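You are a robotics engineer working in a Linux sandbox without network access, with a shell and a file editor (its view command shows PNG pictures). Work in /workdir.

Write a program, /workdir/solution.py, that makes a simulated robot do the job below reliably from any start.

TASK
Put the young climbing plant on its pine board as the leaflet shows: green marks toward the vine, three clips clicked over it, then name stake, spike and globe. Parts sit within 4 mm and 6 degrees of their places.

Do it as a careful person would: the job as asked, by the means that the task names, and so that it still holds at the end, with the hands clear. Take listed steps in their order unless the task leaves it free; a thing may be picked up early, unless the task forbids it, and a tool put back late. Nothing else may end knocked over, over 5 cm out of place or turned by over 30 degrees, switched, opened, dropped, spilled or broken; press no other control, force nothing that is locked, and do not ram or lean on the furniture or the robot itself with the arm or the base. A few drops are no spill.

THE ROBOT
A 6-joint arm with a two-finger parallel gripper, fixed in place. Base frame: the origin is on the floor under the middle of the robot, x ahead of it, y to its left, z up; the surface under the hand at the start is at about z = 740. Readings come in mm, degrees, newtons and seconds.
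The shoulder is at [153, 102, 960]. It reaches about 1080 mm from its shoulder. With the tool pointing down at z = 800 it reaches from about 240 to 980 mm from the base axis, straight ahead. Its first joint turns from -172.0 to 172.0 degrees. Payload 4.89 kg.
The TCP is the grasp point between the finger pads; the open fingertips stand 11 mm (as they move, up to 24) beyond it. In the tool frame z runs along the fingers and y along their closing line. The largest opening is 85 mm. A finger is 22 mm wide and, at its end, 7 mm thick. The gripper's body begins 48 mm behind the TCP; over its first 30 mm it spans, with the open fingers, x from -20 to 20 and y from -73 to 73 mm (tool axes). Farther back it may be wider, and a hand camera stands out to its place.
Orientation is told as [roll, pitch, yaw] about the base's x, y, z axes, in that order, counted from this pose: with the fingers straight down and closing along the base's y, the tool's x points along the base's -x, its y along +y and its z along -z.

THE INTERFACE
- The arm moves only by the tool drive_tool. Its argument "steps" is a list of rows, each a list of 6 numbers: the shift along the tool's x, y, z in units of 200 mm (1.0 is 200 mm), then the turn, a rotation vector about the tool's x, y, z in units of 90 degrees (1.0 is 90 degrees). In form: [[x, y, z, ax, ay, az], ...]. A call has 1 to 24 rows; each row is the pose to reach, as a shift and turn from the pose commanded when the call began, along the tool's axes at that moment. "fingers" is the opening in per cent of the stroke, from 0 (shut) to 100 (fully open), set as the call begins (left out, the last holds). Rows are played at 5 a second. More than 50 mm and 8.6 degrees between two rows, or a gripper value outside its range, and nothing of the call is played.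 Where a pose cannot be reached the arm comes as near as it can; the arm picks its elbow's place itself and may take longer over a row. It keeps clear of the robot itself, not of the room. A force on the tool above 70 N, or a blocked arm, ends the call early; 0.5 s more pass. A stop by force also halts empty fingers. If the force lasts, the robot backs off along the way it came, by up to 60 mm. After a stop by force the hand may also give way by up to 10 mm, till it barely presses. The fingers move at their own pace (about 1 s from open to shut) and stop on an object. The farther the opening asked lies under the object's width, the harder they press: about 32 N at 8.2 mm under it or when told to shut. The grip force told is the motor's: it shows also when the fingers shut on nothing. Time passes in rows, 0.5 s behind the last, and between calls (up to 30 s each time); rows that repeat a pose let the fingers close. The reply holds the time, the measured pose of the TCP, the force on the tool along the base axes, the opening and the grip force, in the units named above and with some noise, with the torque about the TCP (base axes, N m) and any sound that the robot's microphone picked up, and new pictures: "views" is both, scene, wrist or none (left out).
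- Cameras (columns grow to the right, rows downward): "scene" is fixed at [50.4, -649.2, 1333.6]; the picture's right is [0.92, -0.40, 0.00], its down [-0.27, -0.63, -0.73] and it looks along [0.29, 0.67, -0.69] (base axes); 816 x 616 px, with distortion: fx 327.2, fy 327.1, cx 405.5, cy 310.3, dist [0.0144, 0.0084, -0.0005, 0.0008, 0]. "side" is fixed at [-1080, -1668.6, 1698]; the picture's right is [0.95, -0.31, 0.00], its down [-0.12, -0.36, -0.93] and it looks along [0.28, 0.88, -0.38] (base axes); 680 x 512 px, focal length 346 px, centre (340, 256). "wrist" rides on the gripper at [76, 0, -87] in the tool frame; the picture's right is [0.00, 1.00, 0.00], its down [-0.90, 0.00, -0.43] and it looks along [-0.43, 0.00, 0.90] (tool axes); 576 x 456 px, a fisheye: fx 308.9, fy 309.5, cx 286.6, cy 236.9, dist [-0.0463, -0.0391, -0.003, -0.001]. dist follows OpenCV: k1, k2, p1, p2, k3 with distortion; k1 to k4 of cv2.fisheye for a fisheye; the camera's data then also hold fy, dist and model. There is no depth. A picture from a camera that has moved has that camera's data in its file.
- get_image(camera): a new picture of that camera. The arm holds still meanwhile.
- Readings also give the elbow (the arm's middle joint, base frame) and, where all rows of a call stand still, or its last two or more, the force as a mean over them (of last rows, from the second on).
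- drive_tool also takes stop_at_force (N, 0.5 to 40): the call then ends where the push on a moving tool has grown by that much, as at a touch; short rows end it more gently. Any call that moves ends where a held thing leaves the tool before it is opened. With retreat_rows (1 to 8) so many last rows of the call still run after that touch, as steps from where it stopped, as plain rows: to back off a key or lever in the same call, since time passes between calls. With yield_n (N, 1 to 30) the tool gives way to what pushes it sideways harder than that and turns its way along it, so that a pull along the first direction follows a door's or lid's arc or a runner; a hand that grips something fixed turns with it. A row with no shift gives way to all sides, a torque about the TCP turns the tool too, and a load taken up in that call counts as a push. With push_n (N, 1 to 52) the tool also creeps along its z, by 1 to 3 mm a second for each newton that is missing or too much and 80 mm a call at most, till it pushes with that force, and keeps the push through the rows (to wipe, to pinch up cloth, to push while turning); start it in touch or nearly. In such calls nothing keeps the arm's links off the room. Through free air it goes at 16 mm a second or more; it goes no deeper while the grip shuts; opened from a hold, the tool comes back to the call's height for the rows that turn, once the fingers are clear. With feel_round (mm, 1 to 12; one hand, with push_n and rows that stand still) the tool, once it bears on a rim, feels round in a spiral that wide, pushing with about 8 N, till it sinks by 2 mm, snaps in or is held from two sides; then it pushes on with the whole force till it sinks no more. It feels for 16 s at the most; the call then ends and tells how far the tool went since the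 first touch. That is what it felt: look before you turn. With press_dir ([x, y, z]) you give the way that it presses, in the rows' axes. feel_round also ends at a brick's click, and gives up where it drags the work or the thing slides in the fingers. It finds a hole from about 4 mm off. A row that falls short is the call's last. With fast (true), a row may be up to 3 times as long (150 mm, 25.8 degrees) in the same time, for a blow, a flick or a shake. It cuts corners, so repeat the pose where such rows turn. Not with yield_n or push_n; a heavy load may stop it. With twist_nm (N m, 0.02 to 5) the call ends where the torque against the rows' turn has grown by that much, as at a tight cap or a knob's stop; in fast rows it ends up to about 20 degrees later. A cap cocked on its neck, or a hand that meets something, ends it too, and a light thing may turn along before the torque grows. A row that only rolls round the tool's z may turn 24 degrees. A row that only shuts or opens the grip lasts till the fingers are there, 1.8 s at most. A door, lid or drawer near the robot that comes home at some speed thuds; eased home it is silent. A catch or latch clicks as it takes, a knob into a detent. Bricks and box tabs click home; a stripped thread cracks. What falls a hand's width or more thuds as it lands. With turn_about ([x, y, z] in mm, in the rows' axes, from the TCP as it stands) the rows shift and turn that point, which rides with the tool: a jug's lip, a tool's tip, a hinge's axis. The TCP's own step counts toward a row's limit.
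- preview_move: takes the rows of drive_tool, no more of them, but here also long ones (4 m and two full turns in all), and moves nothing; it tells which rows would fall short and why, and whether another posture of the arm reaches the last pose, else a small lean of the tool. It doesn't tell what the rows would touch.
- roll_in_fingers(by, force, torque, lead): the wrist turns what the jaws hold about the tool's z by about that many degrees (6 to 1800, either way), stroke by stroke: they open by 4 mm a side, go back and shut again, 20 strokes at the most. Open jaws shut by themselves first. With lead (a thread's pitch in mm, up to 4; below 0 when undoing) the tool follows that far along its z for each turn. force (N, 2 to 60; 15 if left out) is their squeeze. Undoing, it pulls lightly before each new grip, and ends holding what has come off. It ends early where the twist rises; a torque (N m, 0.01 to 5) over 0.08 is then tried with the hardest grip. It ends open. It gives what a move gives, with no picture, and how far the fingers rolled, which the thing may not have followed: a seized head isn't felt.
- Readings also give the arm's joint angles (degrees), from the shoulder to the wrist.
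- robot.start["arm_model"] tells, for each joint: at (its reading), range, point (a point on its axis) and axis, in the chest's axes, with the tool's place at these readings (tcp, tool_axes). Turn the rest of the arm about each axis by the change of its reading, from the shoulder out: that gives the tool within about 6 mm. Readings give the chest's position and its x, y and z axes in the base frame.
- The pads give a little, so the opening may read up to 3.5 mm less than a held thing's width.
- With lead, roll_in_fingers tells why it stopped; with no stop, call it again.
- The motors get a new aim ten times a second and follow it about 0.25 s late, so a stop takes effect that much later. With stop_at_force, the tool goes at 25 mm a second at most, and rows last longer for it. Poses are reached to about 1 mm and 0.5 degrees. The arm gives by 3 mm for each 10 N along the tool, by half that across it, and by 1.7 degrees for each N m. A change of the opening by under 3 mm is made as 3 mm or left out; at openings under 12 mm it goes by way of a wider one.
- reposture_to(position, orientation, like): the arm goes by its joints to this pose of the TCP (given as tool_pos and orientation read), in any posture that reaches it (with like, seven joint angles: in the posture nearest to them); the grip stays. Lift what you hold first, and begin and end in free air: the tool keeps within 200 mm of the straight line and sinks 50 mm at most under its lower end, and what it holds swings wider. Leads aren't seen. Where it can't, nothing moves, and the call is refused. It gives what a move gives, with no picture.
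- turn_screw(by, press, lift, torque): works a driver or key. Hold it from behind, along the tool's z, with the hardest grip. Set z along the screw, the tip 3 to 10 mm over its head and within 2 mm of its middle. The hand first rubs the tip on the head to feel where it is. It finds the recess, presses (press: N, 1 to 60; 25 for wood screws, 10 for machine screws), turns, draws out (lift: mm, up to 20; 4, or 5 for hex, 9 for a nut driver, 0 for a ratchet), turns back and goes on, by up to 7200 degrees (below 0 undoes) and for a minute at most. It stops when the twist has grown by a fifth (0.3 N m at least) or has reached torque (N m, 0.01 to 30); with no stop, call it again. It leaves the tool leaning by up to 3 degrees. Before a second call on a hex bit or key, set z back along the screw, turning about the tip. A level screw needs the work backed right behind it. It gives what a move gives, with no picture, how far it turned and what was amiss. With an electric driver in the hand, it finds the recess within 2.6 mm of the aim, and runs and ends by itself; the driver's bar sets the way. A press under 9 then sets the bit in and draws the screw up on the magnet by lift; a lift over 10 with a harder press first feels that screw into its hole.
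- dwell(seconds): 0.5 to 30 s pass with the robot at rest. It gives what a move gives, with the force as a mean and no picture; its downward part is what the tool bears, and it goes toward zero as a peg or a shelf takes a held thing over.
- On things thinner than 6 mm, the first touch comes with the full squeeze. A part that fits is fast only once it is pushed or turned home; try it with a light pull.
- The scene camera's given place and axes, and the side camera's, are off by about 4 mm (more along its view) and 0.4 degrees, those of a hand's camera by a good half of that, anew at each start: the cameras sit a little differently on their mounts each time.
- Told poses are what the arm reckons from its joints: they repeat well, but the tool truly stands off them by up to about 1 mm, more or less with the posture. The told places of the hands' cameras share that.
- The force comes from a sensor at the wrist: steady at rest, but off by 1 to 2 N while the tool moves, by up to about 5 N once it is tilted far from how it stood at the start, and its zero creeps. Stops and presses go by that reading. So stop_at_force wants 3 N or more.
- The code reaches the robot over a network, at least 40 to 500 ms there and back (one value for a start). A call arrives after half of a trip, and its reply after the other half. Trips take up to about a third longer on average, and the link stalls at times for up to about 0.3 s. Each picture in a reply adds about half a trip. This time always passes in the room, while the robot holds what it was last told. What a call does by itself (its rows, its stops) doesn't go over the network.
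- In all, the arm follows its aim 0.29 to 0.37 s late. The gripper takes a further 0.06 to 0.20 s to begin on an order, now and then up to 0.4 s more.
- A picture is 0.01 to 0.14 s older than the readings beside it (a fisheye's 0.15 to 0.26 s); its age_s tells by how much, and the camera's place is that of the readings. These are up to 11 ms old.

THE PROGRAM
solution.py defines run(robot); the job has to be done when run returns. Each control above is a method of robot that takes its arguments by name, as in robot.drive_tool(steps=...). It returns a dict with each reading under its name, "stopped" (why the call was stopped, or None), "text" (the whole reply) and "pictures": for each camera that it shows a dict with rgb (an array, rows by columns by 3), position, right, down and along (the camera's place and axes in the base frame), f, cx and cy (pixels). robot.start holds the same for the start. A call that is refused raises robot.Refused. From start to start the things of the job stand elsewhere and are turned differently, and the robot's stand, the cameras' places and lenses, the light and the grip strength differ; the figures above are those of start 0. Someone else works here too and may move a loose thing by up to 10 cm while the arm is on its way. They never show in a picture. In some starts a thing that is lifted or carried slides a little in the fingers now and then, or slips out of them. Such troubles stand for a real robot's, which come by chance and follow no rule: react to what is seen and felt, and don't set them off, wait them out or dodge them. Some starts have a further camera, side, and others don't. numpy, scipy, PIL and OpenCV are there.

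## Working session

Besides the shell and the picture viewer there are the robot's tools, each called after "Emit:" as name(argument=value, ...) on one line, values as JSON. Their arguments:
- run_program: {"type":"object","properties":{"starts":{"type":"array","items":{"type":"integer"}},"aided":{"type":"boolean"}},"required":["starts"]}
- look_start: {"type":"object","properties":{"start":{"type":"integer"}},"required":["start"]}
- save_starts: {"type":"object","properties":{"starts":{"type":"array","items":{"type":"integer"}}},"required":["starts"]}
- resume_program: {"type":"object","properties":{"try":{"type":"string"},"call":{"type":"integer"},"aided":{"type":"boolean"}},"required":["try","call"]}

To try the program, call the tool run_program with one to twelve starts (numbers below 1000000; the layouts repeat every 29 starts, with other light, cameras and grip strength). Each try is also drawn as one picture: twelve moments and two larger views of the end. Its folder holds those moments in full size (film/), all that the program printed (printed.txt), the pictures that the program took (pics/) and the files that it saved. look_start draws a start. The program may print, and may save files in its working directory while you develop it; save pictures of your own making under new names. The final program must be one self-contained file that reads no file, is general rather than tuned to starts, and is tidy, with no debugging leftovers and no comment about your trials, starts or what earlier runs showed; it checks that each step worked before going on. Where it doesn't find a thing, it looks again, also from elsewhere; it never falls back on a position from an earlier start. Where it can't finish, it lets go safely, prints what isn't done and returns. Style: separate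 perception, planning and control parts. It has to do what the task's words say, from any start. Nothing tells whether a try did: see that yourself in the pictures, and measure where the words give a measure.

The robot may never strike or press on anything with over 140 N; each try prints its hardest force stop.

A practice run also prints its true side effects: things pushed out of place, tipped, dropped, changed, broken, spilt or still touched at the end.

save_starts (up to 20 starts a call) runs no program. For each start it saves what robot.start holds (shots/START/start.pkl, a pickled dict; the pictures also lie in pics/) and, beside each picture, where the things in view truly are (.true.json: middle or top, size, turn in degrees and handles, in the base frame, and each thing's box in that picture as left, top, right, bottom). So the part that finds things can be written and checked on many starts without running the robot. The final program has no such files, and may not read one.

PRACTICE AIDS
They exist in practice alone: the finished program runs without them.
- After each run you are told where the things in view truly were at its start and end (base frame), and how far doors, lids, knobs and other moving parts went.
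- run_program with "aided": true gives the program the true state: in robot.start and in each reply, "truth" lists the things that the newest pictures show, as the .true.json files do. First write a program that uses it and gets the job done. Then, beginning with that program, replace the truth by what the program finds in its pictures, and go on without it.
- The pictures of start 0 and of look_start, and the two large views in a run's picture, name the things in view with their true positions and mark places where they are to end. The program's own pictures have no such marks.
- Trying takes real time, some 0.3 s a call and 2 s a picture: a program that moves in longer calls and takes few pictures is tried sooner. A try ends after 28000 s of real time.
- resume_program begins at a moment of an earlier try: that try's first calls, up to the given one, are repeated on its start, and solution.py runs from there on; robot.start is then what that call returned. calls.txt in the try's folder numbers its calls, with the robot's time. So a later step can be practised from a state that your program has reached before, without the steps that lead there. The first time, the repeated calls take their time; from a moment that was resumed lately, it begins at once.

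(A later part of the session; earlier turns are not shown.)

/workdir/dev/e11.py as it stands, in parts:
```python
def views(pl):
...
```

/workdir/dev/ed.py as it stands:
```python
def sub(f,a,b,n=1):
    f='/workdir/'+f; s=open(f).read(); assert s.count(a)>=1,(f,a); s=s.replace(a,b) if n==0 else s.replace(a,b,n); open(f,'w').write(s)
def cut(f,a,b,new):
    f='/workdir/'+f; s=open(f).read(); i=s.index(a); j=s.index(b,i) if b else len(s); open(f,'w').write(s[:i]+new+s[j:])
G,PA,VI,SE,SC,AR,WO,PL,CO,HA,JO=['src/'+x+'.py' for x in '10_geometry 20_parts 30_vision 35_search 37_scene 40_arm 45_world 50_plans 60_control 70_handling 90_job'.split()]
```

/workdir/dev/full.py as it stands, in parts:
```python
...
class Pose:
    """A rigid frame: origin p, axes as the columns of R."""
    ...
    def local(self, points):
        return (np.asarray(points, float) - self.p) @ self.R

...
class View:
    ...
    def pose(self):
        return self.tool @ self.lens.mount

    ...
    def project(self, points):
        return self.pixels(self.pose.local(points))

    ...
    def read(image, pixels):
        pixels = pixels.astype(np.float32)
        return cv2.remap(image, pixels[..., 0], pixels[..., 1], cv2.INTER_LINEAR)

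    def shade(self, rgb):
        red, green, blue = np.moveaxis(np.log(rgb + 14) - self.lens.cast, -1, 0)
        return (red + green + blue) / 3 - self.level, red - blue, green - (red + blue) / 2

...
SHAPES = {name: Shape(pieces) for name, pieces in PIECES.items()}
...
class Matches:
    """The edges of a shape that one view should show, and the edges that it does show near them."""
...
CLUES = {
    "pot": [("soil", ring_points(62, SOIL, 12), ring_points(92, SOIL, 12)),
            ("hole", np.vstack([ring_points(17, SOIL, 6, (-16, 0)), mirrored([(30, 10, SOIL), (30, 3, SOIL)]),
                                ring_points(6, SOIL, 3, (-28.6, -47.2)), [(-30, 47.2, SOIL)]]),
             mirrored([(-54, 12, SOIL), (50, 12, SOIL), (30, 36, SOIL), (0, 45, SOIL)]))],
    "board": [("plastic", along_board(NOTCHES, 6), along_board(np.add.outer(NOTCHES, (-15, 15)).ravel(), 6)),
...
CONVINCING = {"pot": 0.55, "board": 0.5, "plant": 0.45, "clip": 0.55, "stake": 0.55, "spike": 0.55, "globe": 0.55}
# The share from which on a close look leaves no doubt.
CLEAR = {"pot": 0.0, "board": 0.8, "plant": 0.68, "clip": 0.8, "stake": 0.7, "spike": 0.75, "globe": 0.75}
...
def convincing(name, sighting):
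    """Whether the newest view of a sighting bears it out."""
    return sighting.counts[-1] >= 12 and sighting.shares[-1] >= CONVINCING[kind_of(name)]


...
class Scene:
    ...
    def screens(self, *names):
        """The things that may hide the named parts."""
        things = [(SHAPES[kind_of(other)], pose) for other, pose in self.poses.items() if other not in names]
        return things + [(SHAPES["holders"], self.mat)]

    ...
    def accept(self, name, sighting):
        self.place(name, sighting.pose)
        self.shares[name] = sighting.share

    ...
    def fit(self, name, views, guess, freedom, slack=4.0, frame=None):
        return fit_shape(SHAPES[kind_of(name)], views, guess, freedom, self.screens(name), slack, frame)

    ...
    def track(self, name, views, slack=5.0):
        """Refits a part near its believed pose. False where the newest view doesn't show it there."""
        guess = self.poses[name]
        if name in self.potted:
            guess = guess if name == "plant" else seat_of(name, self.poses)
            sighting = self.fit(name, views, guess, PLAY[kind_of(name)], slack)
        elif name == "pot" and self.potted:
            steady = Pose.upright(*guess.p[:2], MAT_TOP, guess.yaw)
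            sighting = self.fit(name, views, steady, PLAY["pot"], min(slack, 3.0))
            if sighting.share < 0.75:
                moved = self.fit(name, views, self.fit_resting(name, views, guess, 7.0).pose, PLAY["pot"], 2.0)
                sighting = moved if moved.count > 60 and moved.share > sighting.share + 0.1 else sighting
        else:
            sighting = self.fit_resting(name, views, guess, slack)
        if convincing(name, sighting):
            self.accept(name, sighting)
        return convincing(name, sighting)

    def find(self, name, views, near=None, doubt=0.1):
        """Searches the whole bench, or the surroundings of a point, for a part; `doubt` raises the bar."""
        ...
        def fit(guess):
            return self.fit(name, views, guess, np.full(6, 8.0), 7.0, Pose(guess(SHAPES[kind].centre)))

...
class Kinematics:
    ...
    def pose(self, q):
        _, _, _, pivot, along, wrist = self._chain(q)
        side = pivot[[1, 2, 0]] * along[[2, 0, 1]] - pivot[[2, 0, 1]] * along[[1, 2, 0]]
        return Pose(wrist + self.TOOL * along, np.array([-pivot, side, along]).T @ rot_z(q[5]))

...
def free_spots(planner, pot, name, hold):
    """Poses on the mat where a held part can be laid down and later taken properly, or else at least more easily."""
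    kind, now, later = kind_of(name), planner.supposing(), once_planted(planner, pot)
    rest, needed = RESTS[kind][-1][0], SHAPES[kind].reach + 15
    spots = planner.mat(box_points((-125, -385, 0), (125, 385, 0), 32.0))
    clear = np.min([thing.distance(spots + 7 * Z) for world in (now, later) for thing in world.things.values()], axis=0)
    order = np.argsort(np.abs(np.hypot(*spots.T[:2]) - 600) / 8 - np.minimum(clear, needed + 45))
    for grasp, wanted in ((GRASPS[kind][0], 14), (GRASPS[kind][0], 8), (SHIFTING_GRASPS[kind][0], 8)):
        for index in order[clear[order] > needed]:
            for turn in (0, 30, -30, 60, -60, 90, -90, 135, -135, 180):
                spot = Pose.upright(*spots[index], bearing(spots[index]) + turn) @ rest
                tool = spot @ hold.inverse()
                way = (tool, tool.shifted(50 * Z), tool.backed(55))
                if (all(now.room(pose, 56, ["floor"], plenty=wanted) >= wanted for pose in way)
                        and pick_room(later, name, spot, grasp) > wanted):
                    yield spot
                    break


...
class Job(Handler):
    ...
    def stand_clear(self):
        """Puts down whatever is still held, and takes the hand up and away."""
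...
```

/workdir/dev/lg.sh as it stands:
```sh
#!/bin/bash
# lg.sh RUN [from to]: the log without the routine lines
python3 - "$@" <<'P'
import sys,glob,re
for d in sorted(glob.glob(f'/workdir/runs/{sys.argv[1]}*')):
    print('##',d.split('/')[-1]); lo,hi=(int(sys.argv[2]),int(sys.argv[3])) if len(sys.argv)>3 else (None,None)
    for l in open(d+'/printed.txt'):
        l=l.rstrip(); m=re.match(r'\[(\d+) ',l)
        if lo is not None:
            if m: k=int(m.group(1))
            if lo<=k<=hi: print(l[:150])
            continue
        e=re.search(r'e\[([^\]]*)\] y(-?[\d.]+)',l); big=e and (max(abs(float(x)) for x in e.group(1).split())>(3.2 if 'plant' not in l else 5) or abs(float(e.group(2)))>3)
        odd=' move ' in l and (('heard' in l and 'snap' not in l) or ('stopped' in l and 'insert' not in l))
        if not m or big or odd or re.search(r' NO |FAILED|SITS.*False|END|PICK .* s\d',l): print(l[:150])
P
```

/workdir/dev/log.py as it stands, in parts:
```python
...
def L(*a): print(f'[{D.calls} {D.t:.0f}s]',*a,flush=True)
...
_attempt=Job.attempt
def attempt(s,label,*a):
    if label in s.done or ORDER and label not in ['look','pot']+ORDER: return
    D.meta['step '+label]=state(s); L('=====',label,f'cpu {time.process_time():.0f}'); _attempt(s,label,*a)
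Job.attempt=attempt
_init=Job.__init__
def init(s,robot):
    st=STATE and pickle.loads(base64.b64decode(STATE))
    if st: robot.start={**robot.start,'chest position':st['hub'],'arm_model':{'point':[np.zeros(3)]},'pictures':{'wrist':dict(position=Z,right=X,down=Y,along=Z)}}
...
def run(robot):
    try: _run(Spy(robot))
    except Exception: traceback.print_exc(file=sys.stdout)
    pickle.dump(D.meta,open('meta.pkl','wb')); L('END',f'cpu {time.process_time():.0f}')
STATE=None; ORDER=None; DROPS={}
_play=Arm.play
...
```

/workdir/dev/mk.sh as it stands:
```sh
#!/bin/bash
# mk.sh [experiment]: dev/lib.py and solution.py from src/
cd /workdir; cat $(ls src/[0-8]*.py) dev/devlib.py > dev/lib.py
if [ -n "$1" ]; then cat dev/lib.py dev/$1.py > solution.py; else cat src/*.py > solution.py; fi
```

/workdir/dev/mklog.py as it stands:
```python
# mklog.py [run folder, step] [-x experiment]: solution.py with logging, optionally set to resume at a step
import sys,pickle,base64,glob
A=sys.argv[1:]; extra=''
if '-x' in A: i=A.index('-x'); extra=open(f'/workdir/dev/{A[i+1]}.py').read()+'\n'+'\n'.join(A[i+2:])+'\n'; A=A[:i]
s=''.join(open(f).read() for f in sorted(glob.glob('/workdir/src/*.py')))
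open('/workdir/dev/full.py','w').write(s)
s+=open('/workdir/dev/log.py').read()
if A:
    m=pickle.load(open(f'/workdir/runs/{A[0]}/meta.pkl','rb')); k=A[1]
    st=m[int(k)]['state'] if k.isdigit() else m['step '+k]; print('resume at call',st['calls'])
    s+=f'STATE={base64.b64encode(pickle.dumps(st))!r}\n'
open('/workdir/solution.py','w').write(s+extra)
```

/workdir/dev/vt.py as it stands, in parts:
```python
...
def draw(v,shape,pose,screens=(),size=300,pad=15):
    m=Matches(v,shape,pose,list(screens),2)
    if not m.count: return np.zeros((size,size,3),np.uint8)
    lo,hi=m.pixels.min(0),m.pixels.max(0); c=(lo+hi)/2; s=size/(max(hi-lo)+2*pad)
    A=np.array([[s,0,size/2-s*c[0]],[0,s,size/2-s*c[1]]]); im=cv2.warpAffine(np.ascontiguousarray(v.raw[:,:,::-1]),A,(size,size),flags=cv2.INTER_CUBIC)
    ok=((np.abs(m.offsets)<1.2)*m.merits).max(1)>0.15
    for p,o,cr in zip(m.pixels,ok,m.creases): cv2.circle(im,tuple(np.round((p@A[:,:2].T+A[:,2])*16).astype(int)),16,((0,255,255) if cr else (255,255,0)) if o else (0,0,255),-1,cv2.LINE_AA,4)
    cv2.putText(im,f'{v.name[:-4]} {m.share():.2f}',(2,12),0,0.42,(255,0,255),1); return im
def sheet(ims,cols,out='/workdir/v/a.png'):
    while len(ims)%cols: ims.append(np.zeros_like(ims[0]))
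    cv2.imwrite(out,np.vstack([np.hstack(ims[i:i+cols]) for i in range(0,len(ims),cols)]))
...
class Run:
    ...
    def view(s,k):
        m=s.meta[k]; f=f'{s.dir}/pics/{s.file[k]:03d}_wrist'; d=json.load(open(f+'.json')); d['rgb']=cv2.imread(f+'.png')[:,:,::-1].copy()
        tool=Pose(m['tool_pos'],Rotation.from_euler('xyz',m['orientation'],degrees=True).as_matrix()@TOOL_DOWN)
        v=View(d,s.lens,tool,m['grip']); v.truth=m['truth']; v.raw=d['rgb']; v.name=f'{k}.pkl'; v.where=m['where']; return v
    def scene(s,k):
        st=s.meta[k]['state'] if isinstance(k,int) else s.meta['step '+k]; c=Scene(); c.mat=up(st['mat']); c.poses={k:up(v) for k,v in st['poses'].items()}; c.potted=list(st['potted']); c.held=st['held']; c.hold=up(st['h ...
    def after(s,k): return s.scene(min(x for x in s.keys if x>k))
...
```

Emit:
resume_program(try="034_start3", call=169, aided=true)

```text
start 3: the program ran to its end; ended at 538 s after 88 calls; force stops 0; side effects: none; picture: runs/038_start3/film.png
truly, at the start (base frame, mm): filled nursery pot middle [750.0, -71.0, 811.0], turned -47.0 degrees; notched pine board middle [494.0, -23.0, 767.0], turned 43.0 degrees; young climbing plant middle [575.0, 107.0, 918.0], turned -47.0 degrees; white name stake middle [889.0, -421.0, 797.0], turned -47.0 degrees; clay watering spike middle [724.0, -247.0, 788.0], turned -77.0 degrees; blue watering globe middle [1012.0, -259.0, 797.0], turned -60.0 degrees; green vine clip middle [834.0, -290.0, 756.0], turned 177.0 degrees; green vine clip middle [826.0, -434.0, 756.0], turned 152.0 degrees; green vine clip middle [857.0, -125.0, 756.0], turned 171.0 degrees; fern green pothos middle [688.0, 651.0, 838.0], turned 135.0 degrees; grey glazed pot middle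 [689.0, 647.0, 780.0], turned 135.0 degrees
truly, at the end (base frame, mm): filled nursery pot middle [752.0, -70.0, 811.0], turned -7.0 degrees; notched pine board middle [756.0, -41.0, 979.0], turned -7.0 degrees; young climbing plant middle [751.0, -78.0, 980.0], turned -7.0 degrees; white name stake middle [888.0, -421.0, 797.0], turned -47.0 degrees; clay watering spike middle [724.0, -247.0, 788.0], turned -77.0 degrees; blue watering globe middle [1012.0, -259.0, 797.0], turned -60.0 degrees; green vine clip middle [755.0, -54.0, 924.0], turned -7.0 degrees; green vine clip middle [826.0, -434.0, 756.0], turned 152.0 degrees; green vine clip middle [755.0, -54.0, 994.0], turned -7.0 degrees
truly, parts that move: mailer right front ear turns from 90 (shut) to 0 (open) degrees: -0 at the start, -0 to -0 on the way, -0 at the end; mailer front wall turns from 90 (shut) to 0 (open) degrees: 0 at the start, 0 to 0 on the way, 0 at the end; mailer left front ear turns from 90 (shut) to 0 (open) degrees: -0 at the start, -0 to -0 on the way, -0 at the end
 [-0.5  0.3 -5.8 -0.7  9.3  0.9] insert<seat
[226 481s] track pot ok 0.83/177 e[ 0.2 -0.3  0.8] y0.3 t0/0 sight_seat<insert
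[226 481s] track board ok 0.83/58 e[ 1.   0.4 -0.6] y0.3 t90/90 sight_seat<insert
[230 485s] weigh clip 2 ok 0.98/53 e[-0.1 -1.  -1.1] y0.6 t90/89 d [-0.5  0.3 -5.8 -0.7  9.3  0.9] insert<seat
[230 485s] track pot ok 0.87/184 e[0.1 0.5 0.5] y0.3 t0/0 sight_seat<insert
[230 485s] track board ok 0.82/67 e[ 0.7  0.9 -0.7] y0.3 t90/90 sight_seat<insert
[234 491s]  move line<insert<seat F [-2.7  1.3  0.1] w 11.8 g 33.3 p [761.6, -108.4, 1013.2] 
[235 492s]  move line<insert<seat F [-2.7  1.3  0.1] w 11.8 g 32.1 p [762.4, -99.6, 1013.1] 
[236 494s]  move line<insert<seat F [-2.2  1.7  0.1] w 11.8 g 33.4 p [759.0, -98.9, 1013.2] 
[237 495s]  move line<insert<seat F [-2.7  1.5  0.4] w 11.8 g 33.3 p [752.9, -97.5, 1012.7] 
[238 496s]  move line<insert<seat F [-2.8  1.3  0.6] w 11.8 g 33.1 p [747.6, -96.2, 1013.4] 
[239 498s]  move line<insert<seat F [-3.5  0.5  0.2] w 11.8 g 32.3 p [749.4, -93.2, 1013.1] 
[240 499s]  move line<insert<seat F [-2.4  0.6 -0.1] w 11.8 g 32.9 p [750.4, -86.7, 1013.4] 
[241 500s]  move line<insert<seat F [-3.4 -0.1  1.4] w 11.8 g 32.6 p [750.7, -84.3, 1013.6] 
[242 500s] weigh clip 2 ok 0.95/52 e[-0.1  0.8 -0.5] y-0.2 t89/89 d [ 0.7 -0.1 -6.1 -0.   9.4  0.1] is_home<insert
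[242 500s] track pot ok 0.88/186 e[-0.2  0.9  0.7] y0.1 t0/0 sight_seat<is_home
[242 500s] track board ok 0.88/58 e[-0.5  0.9 -0.5] y0.2 t89/89 sight_seat<is_home
[243 502s]  move grip<release<insert F [-3.1  1.1  0.7] w 25.9 g 0.0 p [751.0, -83.1, 1013.5] 
[245 504s] track pot ok 0.86/191 e[0.1 1.  0.6] y0.2 t0/0 sits<seat
[245 504s] track board ok 0.75/108 e[ 0.3  1.5 -0.3] y0.3 t89/89 sits<seat
[245 504s] track clip 2 ok 0.94/89 e[ 1.1  3.5 -1. ] y-0.9 t89/89 sits<seat
[245 504s] SITS clip 2 True [1.9 1.2]
[248 517s] track pot ok 0.87/144 e[0.2 0.7 1.5] y0.4 t0/0 sight_seat<click
[248 517s] track board ok 0.76/130 e[ 1.1 -1.1  1. ] y-0.1 t89/89 sight_seat<click
[248 517s] track clip 2 ok 0.6/137 e[ 1.6 -2.3  0.1] y-0.0 t89/89 click<fit_clip
[252 524s]  move line<click<fit_clip F [-0.7  0.6 -1.2] w 64.0 g 0.1 p [748.0, -44.0, 995.1] 
[253 526s]  move grip<click<fit_clip F [-0.3 -0.2 -0.2] w 52.9 g 6.8 p [747.9, -44.1, 995.2] 
[254 528s]  move grip<click<fit_clip F [-1.  -0.4 -1.4] w 51.4 g 13.5 p [747.8, -44.5, 995.1]  heard: snap
[255 530s]  move grip<click<fit_clip F [-0.7  0.3 -0.6] w 63.3 g 0.0 p [747.8, -44.5, 995.1] 
[257 538s] END cpu 16
```

```bash
cd /workdir; dev/lg.sh 038 169 226 | grep -v "move line\|move grip<travel"
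```

```text
## 038_start3
[169 0s] ===== clip 2 cpu 3
[171 361s] track clip 2 ok 0.98/141 e[-0.5 -1.  -0.3] y0.2 t90/90 look_closely<locate
[171 361s] PICK clip 2 0 tilt 0 room 20
[174 369s] track clip 2 NO 0.55/144 e[-0.5 -1.  -0.3] y0.2 t90/90 pick<pick
[174 369s] PICK FAILED
[176 375s] track clip 2 ok 0.95/143 e[-0.6 -1.  -0.1] y0.4 t90/90 look_closely<locate
[176 375s] PICK clip 2 0 tilt 0 room 21
[179 384s] track clip 2 NO 0.54/144 e[-0.6 -1.  -0.1] y0.4 t90/90 pick<pick
[179 384s] PICK FAILED
[181 389s] track clip 2 ok 0.98/144 e[-0.7 -1.1 -0.1] y0.3 t90/90 look_closely<locate
[187 399s] track clip 2 ok 0.92/162 e[-0.3 -0.9 -1.1] y0.2 t90/90 refind<locate
[187 399s] PICK clip 2 s3 tilt 0 room 60
[190 406s] track clip 2 ok 1.0/126 e[-0.3 -0.9 -1.1] y0.3 t90/90 pick<pick
[195 415s]  move grip<pick<pick F [ 1.2  0.8 -0.2] w 33.3 g 32.3 p [454.1, 172.0, 776.4]
[197 417s] weigh clip 2 ok 0.99/158 e[ 0.3 -1.3 -0. ] y0.2 t90/90 d [ 0. -0. -0. -0.  0.  0.] pick<pick
[200 427s] weigh clip 2 ok 1.0/160 e[ 0.9 -0.3 -0.2] y0.3 t88/90 d [ 0.4  0.1  0.2 -0.2  1.7 -0.2] put_down<set_aside
[205 435s]  move grip<release<put_down F [-0.3  0.  -0.2] w 47.4 g 0.0 p [551.2, 264.2, 777.2]
[208 444s]  move travel<look_at<look_closely F [ 0.5  0.1 -1.2] w 85.1 g 0.2 p [556.0, 266.8, 840.9]
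[209 444s] track clip 2 ok 0.85/132 e[-0.2 -1.2 -0.1] y-0.1 t90/90 look_closely<locate
[215 454s] track clip 2 ok 0.87/165 e[ 0.1 -1.1 -0.8] y-0.2 t90/90 refind<locate
[215 454s] PICK clip 2 0 tilt 0 room 20
[218 461s] track clip 2 ok 0.96/142 e[ 0.1 -1.1 -0.7] y-0.3 t90/90 pick<pick
[221 466s]  move grip<pick<pick F [-2.7 -0.1  0.1] w 11.8 g 32.6 p [520.2, 248.6, 774.4]
[223 469s] weigh clip 2 ok 0.97/25 e[ 0.7  0.1 -0.8] y0.8 t89/91 d [1.1 0.1 0.2 0.1 0.5 0. ] pick<pick
[226 481s] weigh clip 2 ok 0.95/53 e[-0.5 -0.6 -0.9] y0.8 t80/79 d [-0.5  0.3 -5.8 -0.7  9.3  0.9] insert<seat
[226 481s] track pot ok 0.83/177 e[ 0.2 -0.3  0.8] y0.3 t0/0 sight_seat<insert
[226 481s] track board ok 0.83/58 e[ 1.   0.4 -0.6] y0.3 t90/90 sight_seat<insert
```

```bash
cd /workdir/dev; ./mk.sh; cd /workdir/dev; cat > t41.py <<'EOF'
from vt import *
r=Run('038'); ims=[]
for k in (171,174,179,218):
    v=r.view(k); s=r.after(k); ims.append(draw(v,SHAPES['clip'],s.poses['clip 2'] if 'clip 2' in s.poses else r.scene(k).poses['clip 2'],s.screens('clip 2'),380))
    m=Matches(v,SHAPES['clip'],r.scene(k).poses['clip 2'],[],3); P=r.scene(k).poses['clip 2'](np.array(CLUES['clip'][0][1])); c=v.read(v.rgb,v.project(P)[None])[0]; print(k,c.mean(0),[x.mean().round(2) for x in v.shade(c)])
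sheet(ims,4)
EOF
python3 t41.py
```

```text
171 [130.8  180.28 124.43] [np.float32(-0.26), np.float32(0.03), np.float32(0.29)]
174 [183.04 198.47 181.02] [np.float32(0.06), np.float32(-0.01), np.float32(0.05)]
179 [175.05 189.79 173.17] [np.float32(0.06), np.float32(-0.01), np.float32(0.05)]
218 [133.08 166.44 119.59] [np.float32(-0.11), np.float32(0.08), np.float32(0.22)]
```

View /workdir/v/a.png

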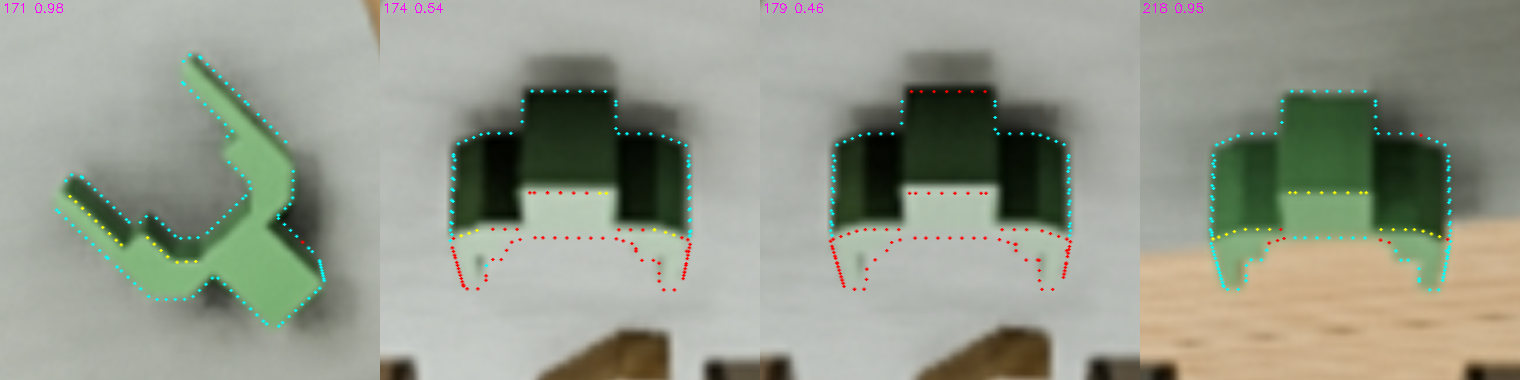

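```bash
cd /workdir/dev; python3 - <<'EOF'
from ed import *
sub(SC,'''        if convincing(name, sighting):
            self.accept(name, sighting)
        return convincing(name, sighting)

    def find(''','''        seen = convincing(name, sighting) or self._faintly_there(name, views[-1], sighting)
        if seen:
            self.accept(name, sighting)
        return seen

    def _faintly_there(self, name, view, sighting):
        """Whether a view that shows few of a part's edges, as in glare, at least doesn't show it better nearby."""
        if sighting.counts[-1] < 12 or sighting.shares[-1] < FAINT:
            return False
        rival = self.fit(name, [view], sighting.pose, (10, 10, 0.5, 0.5, 0.5, 10), 10.0, Pose(sighting.pose.p))
        return rival.share < sighting.shares[-1] + 0.15

    def find(''')
sub(SC,'''# The share from which on''','''FAINT = 0.38
# The share from which on''')
EOF
cd ..; python3 dev/mklog.py 034_start3 186 -x none "ORDER=['clip 2']"
```

```text
resume at call 186
```

Emit:
resume_program(try="034_start3", call=186, aided=true)

```text
start 3: the program ran to its end; ended at 571 s after 86 calls; force stops 0; side effects: cl clip2 on the floor; picture: runs/039_start3/film.png
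truly, at the start (base frame, mm): filled nursery pot middle [750.0, -71.0, 811.0], turned -47.0 degrees; notched pine board middle [494.0, -23.0, 767.0], turned 43.0 degrees; young climbing plant middle [575.0, 107.0, 918.0], turned -47.0 degrees; white name stake middle [889.0, -421.0, 797.0], turned -47.0 degrees; clay watering spike middle [724.0, -247.0, 788.0], turned -77.0 degrees; blue watering globe middle [1012.0, -259.0, 797.0], turned -60.0 degrees; green vine clip middle [834.0, -290.0, 756.0], turned 177.0 degrees; green vine clip middle [826.0, -434.0, 756.0], turned 152.0 degrees; green vine clip middle [857.0, -125.0, 756.0], turned 171.0 degrees; fern green pothos middle [688.0, 651.0, 838.0], turned 135.0 degrees; grey glazed pot middle [689.0, 647.0, 780.0], turned 135.0 degrees
truly, at the end (base frame, mm): filled nursery pot middle [752.0, -70.0, 811.0], turned -7.0 degrees; notched pine board middle [755.0, -41.0, 979.0], turned -7.0 degrees; young climbing plant middle [751.0, -78.0, 980.0], turned -7.0 degrees; white name stake middle [888.0, -421.0, 797.0], turned -47.0 degrees; clay watering spike middle [724.0, -247.0, 788.0], turned -77.0 degrees; blue watering globe middle [1012.0, -259.0, 797.0], turned -60.0 degrees; green vine clip middle [754.0, -54.0, 924.0], turned -7.0 degrees; green vine clip middle [826.0, -434.0, 756.0], turned 152.0 degrees; green vine clip middle [133.0, -227.0, 7.0], turned -174.0 degrees
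truly, parts that move: mailer left front ear turns from 90 (shut) to 0 (open) degrees: -0 at the start, -0 to -0 on the way, -0 at the end
[186 0s] ===== clip 2 cpu 4
clip 2: the arm was held up
[189 405s] track pot ok 0.9/144 e[ 0.2 -0.9  0.9] y0.2 t0/0 look_closely<locate
[191 408s] track pot ok 0.85/183 e[ 0.1 -0.4  0.6] y0.2 t0/0 look_closely<locate
[199 418s] find clip 2 NO 0/0  search<locate
[199 418s] FALLEN clip 2 NO 0/0  search<locate
[206 434s]  move travel<look_at<survey F [-0.4  0.5 -0.4] w 85.1 g 0.0 p [789.0, -246.6, 1100.3] 
[207 434s] find clip 2 NO 0.53/23  search<locate
[207 434s] FALLEN clip 2 NO 0/0  search<locate
[215 450s] find clip 2 NO 0/0  search<locate
[215 450s] FALLEN clip 2 NO 0/0  search<locate
clip 2: could not find the clip 2
[217 462s] track pot ok 0.88/171 e[-0.2  0.1  0.9] y0.3 t0/0 look_closely<locate
[219 465s] track pot ok 0.85/186 e[-0.  -0.3  0.7] y0.1 t0/0 look_closely<locate
[227 475s] find clip 2 NO 0/0  search<locate
[227 475s] FALLEN clip 2 NO 0/0  search<locate
[234 490s]  move travel<look_at<survey F [-0.3  0.6 -0.1] w 85.1 g 0.0 p [788.9, -246.7, 1100.5] 
[235 490s] find clip 2 NO 0.23/59  search<locate
[235 490s] FALLEN clip 2 NO 0/0  search<locate
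[243 506s] find clip 2 NO 0.02/71  search<locate
[243 506s] FALLEN clip 2 NO 0.7/18  search<locate
clip 2: could not find the clip 2
[245 516s] track pot ok 0.88/174 e[0.  0.1 0.9] y0.2 t0/0 look_closely<locate
[247 519s] track pot ok 0.85/188 e[0.1 0.  0.7] y0.2 t0/0 look_closely<locate
[255 530s] find clip 2 NO 0/0  search<locate
[255 530s] FALLEN clip 2 NO 0/0  search<locate
[262 544s]  move travel<look_at<survey F [-0.6  0.6 -0.4] w 85.1 g 0.1 p [789.4, -246.6, 1100.6] 
[263 544s] find clip 2 NO 0.32/31  search<locate
[263 544s] FALLEN clip 2 NO 0/0  search<locate
[271 561s] find clip 2 NO 0/0  search<locate
[271 561s] FALLEN clip 2 NO 0.77/13  search<locate
clip 2: could not find the clip 2
Not done: clip 2, clip 3, stake, spike, globe
[272 571s] END cpu 68
```

```bash
cd /workdir/dev; python3 - <<'EOF'
from ed import *
sub(PL,'''    order = np.argsort(np.abs(np.hypot(*spots.T[:2]) - 600) / 8 - np.minimum(clear, needed + 45))
''','''    far = np.linalg.norm(spots - pot((-170, 0, 0)), axis=1)
    outlying = np.maximum(np.abs(planner.mat.local(spots)[:, :2]) - (70, 300), 0).sum(axis=1)
    order = np.argsort(far / 7 + outlying / 3 + np.abs(np.hypot(*spots.T[:2]) - 620) / 12 - np.minimum(clear, needed + 40))
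''')
s=open('log.py').read()
s=s.replace("L('=====',label,f'cpu {time.process_time():.0f}'); _attempt(s,label,*a)","""L('=====',label,f'cpu {time.process_time():.0f}')
    try: _attempt(s,label,*a)
    except Trouble:
        if not GOON or label in ('look','pot','board'): raise
        L('STEP FAILED',label); s.stand_clear()""").replace("STATE=None;","STATE=None; GOON=False;")
s=s.replace("L('END',f'cpu {time.process_time():.0f}')","L('END',f'cpu {time.process_time():.0f}'); print(' '*1900)")
open('log.py','w').write(s)
EOF
./mk.sh; cd /workdir/dev; (OMP_NUM_THREADS=1 python3 fake.py 0 9 3 2 > /tmp/f1.txt 2>&1 &); OMP_NUM_THREADS=1 python3 fake.py 5 14 4 6 ; sleep 10; cat /tmp/f1.txt; cd ..; python3 dev/mklog.py
```

```text
5 198c 69p 443s cpu 34 bo:0/19 pl:0/34 cl1:0/21 cl2:3/29 cl3:s1/60 cl3:0/20 st:0/46 sp:0/12 gl:0/30 
14 229c 78p 523s cpu 33 cl1:s3/28 cl2:s1/29 bo:0/48 pl:0/34 cl1:0/21 cl2:0/15 cl3:3/21 st:0/46 sp:s2/60 sp:0/15 gl:0/35 
4 231c 77p 534s cpu 33 cl1:s0/26 bo:0/48 pl:0/34 cl1:0/21 cl2:s1/28 cl2:0/21 cl3:s0/24 cl3:0/21 st:0/46 sp:0/32 gl:0/35 
6 213c 73p 492s cpu 26 cl1:s26/31 cl3:s0/12 bo:0/47 pl:0/34 cl1:0/21 cl2:3/14 cl3:0/21 st:0/46 sp:0/57 gl:0/19 
0 211c 73p 470s cpu 37 cl1:s0/17 bo:0/48 pl:0/34 cl1:0/21 cl2:1/12 cl3:s0/58 cl3:0/21 st:0/46 sp:0/17 gl:0/35 
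9 213c 73p 504s cpu 38 cl2:s29/10 bo:3/21 pl:0/34 cl1:0/21 cl2:0/6 cl3:s0/23 cl3:0/21 st:0/46 sp:0/60 gl:0/14 
3 224c 77p 507s cpu 30 cl1:s0/42 cl3:s8/13 bo:0/48 pl:0/34 cl1:0/20 cl2:0/21 cl3:s0/22 cl3:0/21 st:0/46 sp:0/20 gl:0/35 
2 227c 77p 522s cpu 26 cl1:s1/32 bo:0/39 pl:0/29 cl1:0/21 cl2:s1/13 cl2:0/21 cl3:s1/35 cl3:0/21 st:0/46 sp:0/29 gl:0/14 
```

```bash
cd /workdir; ls; wc -l src/* solution.py
```

```text
dev
pics
runs
shots
solution.py
src
start0
v
   207 src/10_geometry.py
   159 src/20_parts.py
   296 src/30_vision.py
   137 src/35_search.py
    85 src/36_volume.py
   240 src/37_scene.py
   164 src/40_arm.py
   197 src/45_world.py
   371 src/50_plans.py
   105 src/60_control.py
   283 src/70_handling.py
   223 src/90_job.py
  2566 solution.py
  5033 total
```

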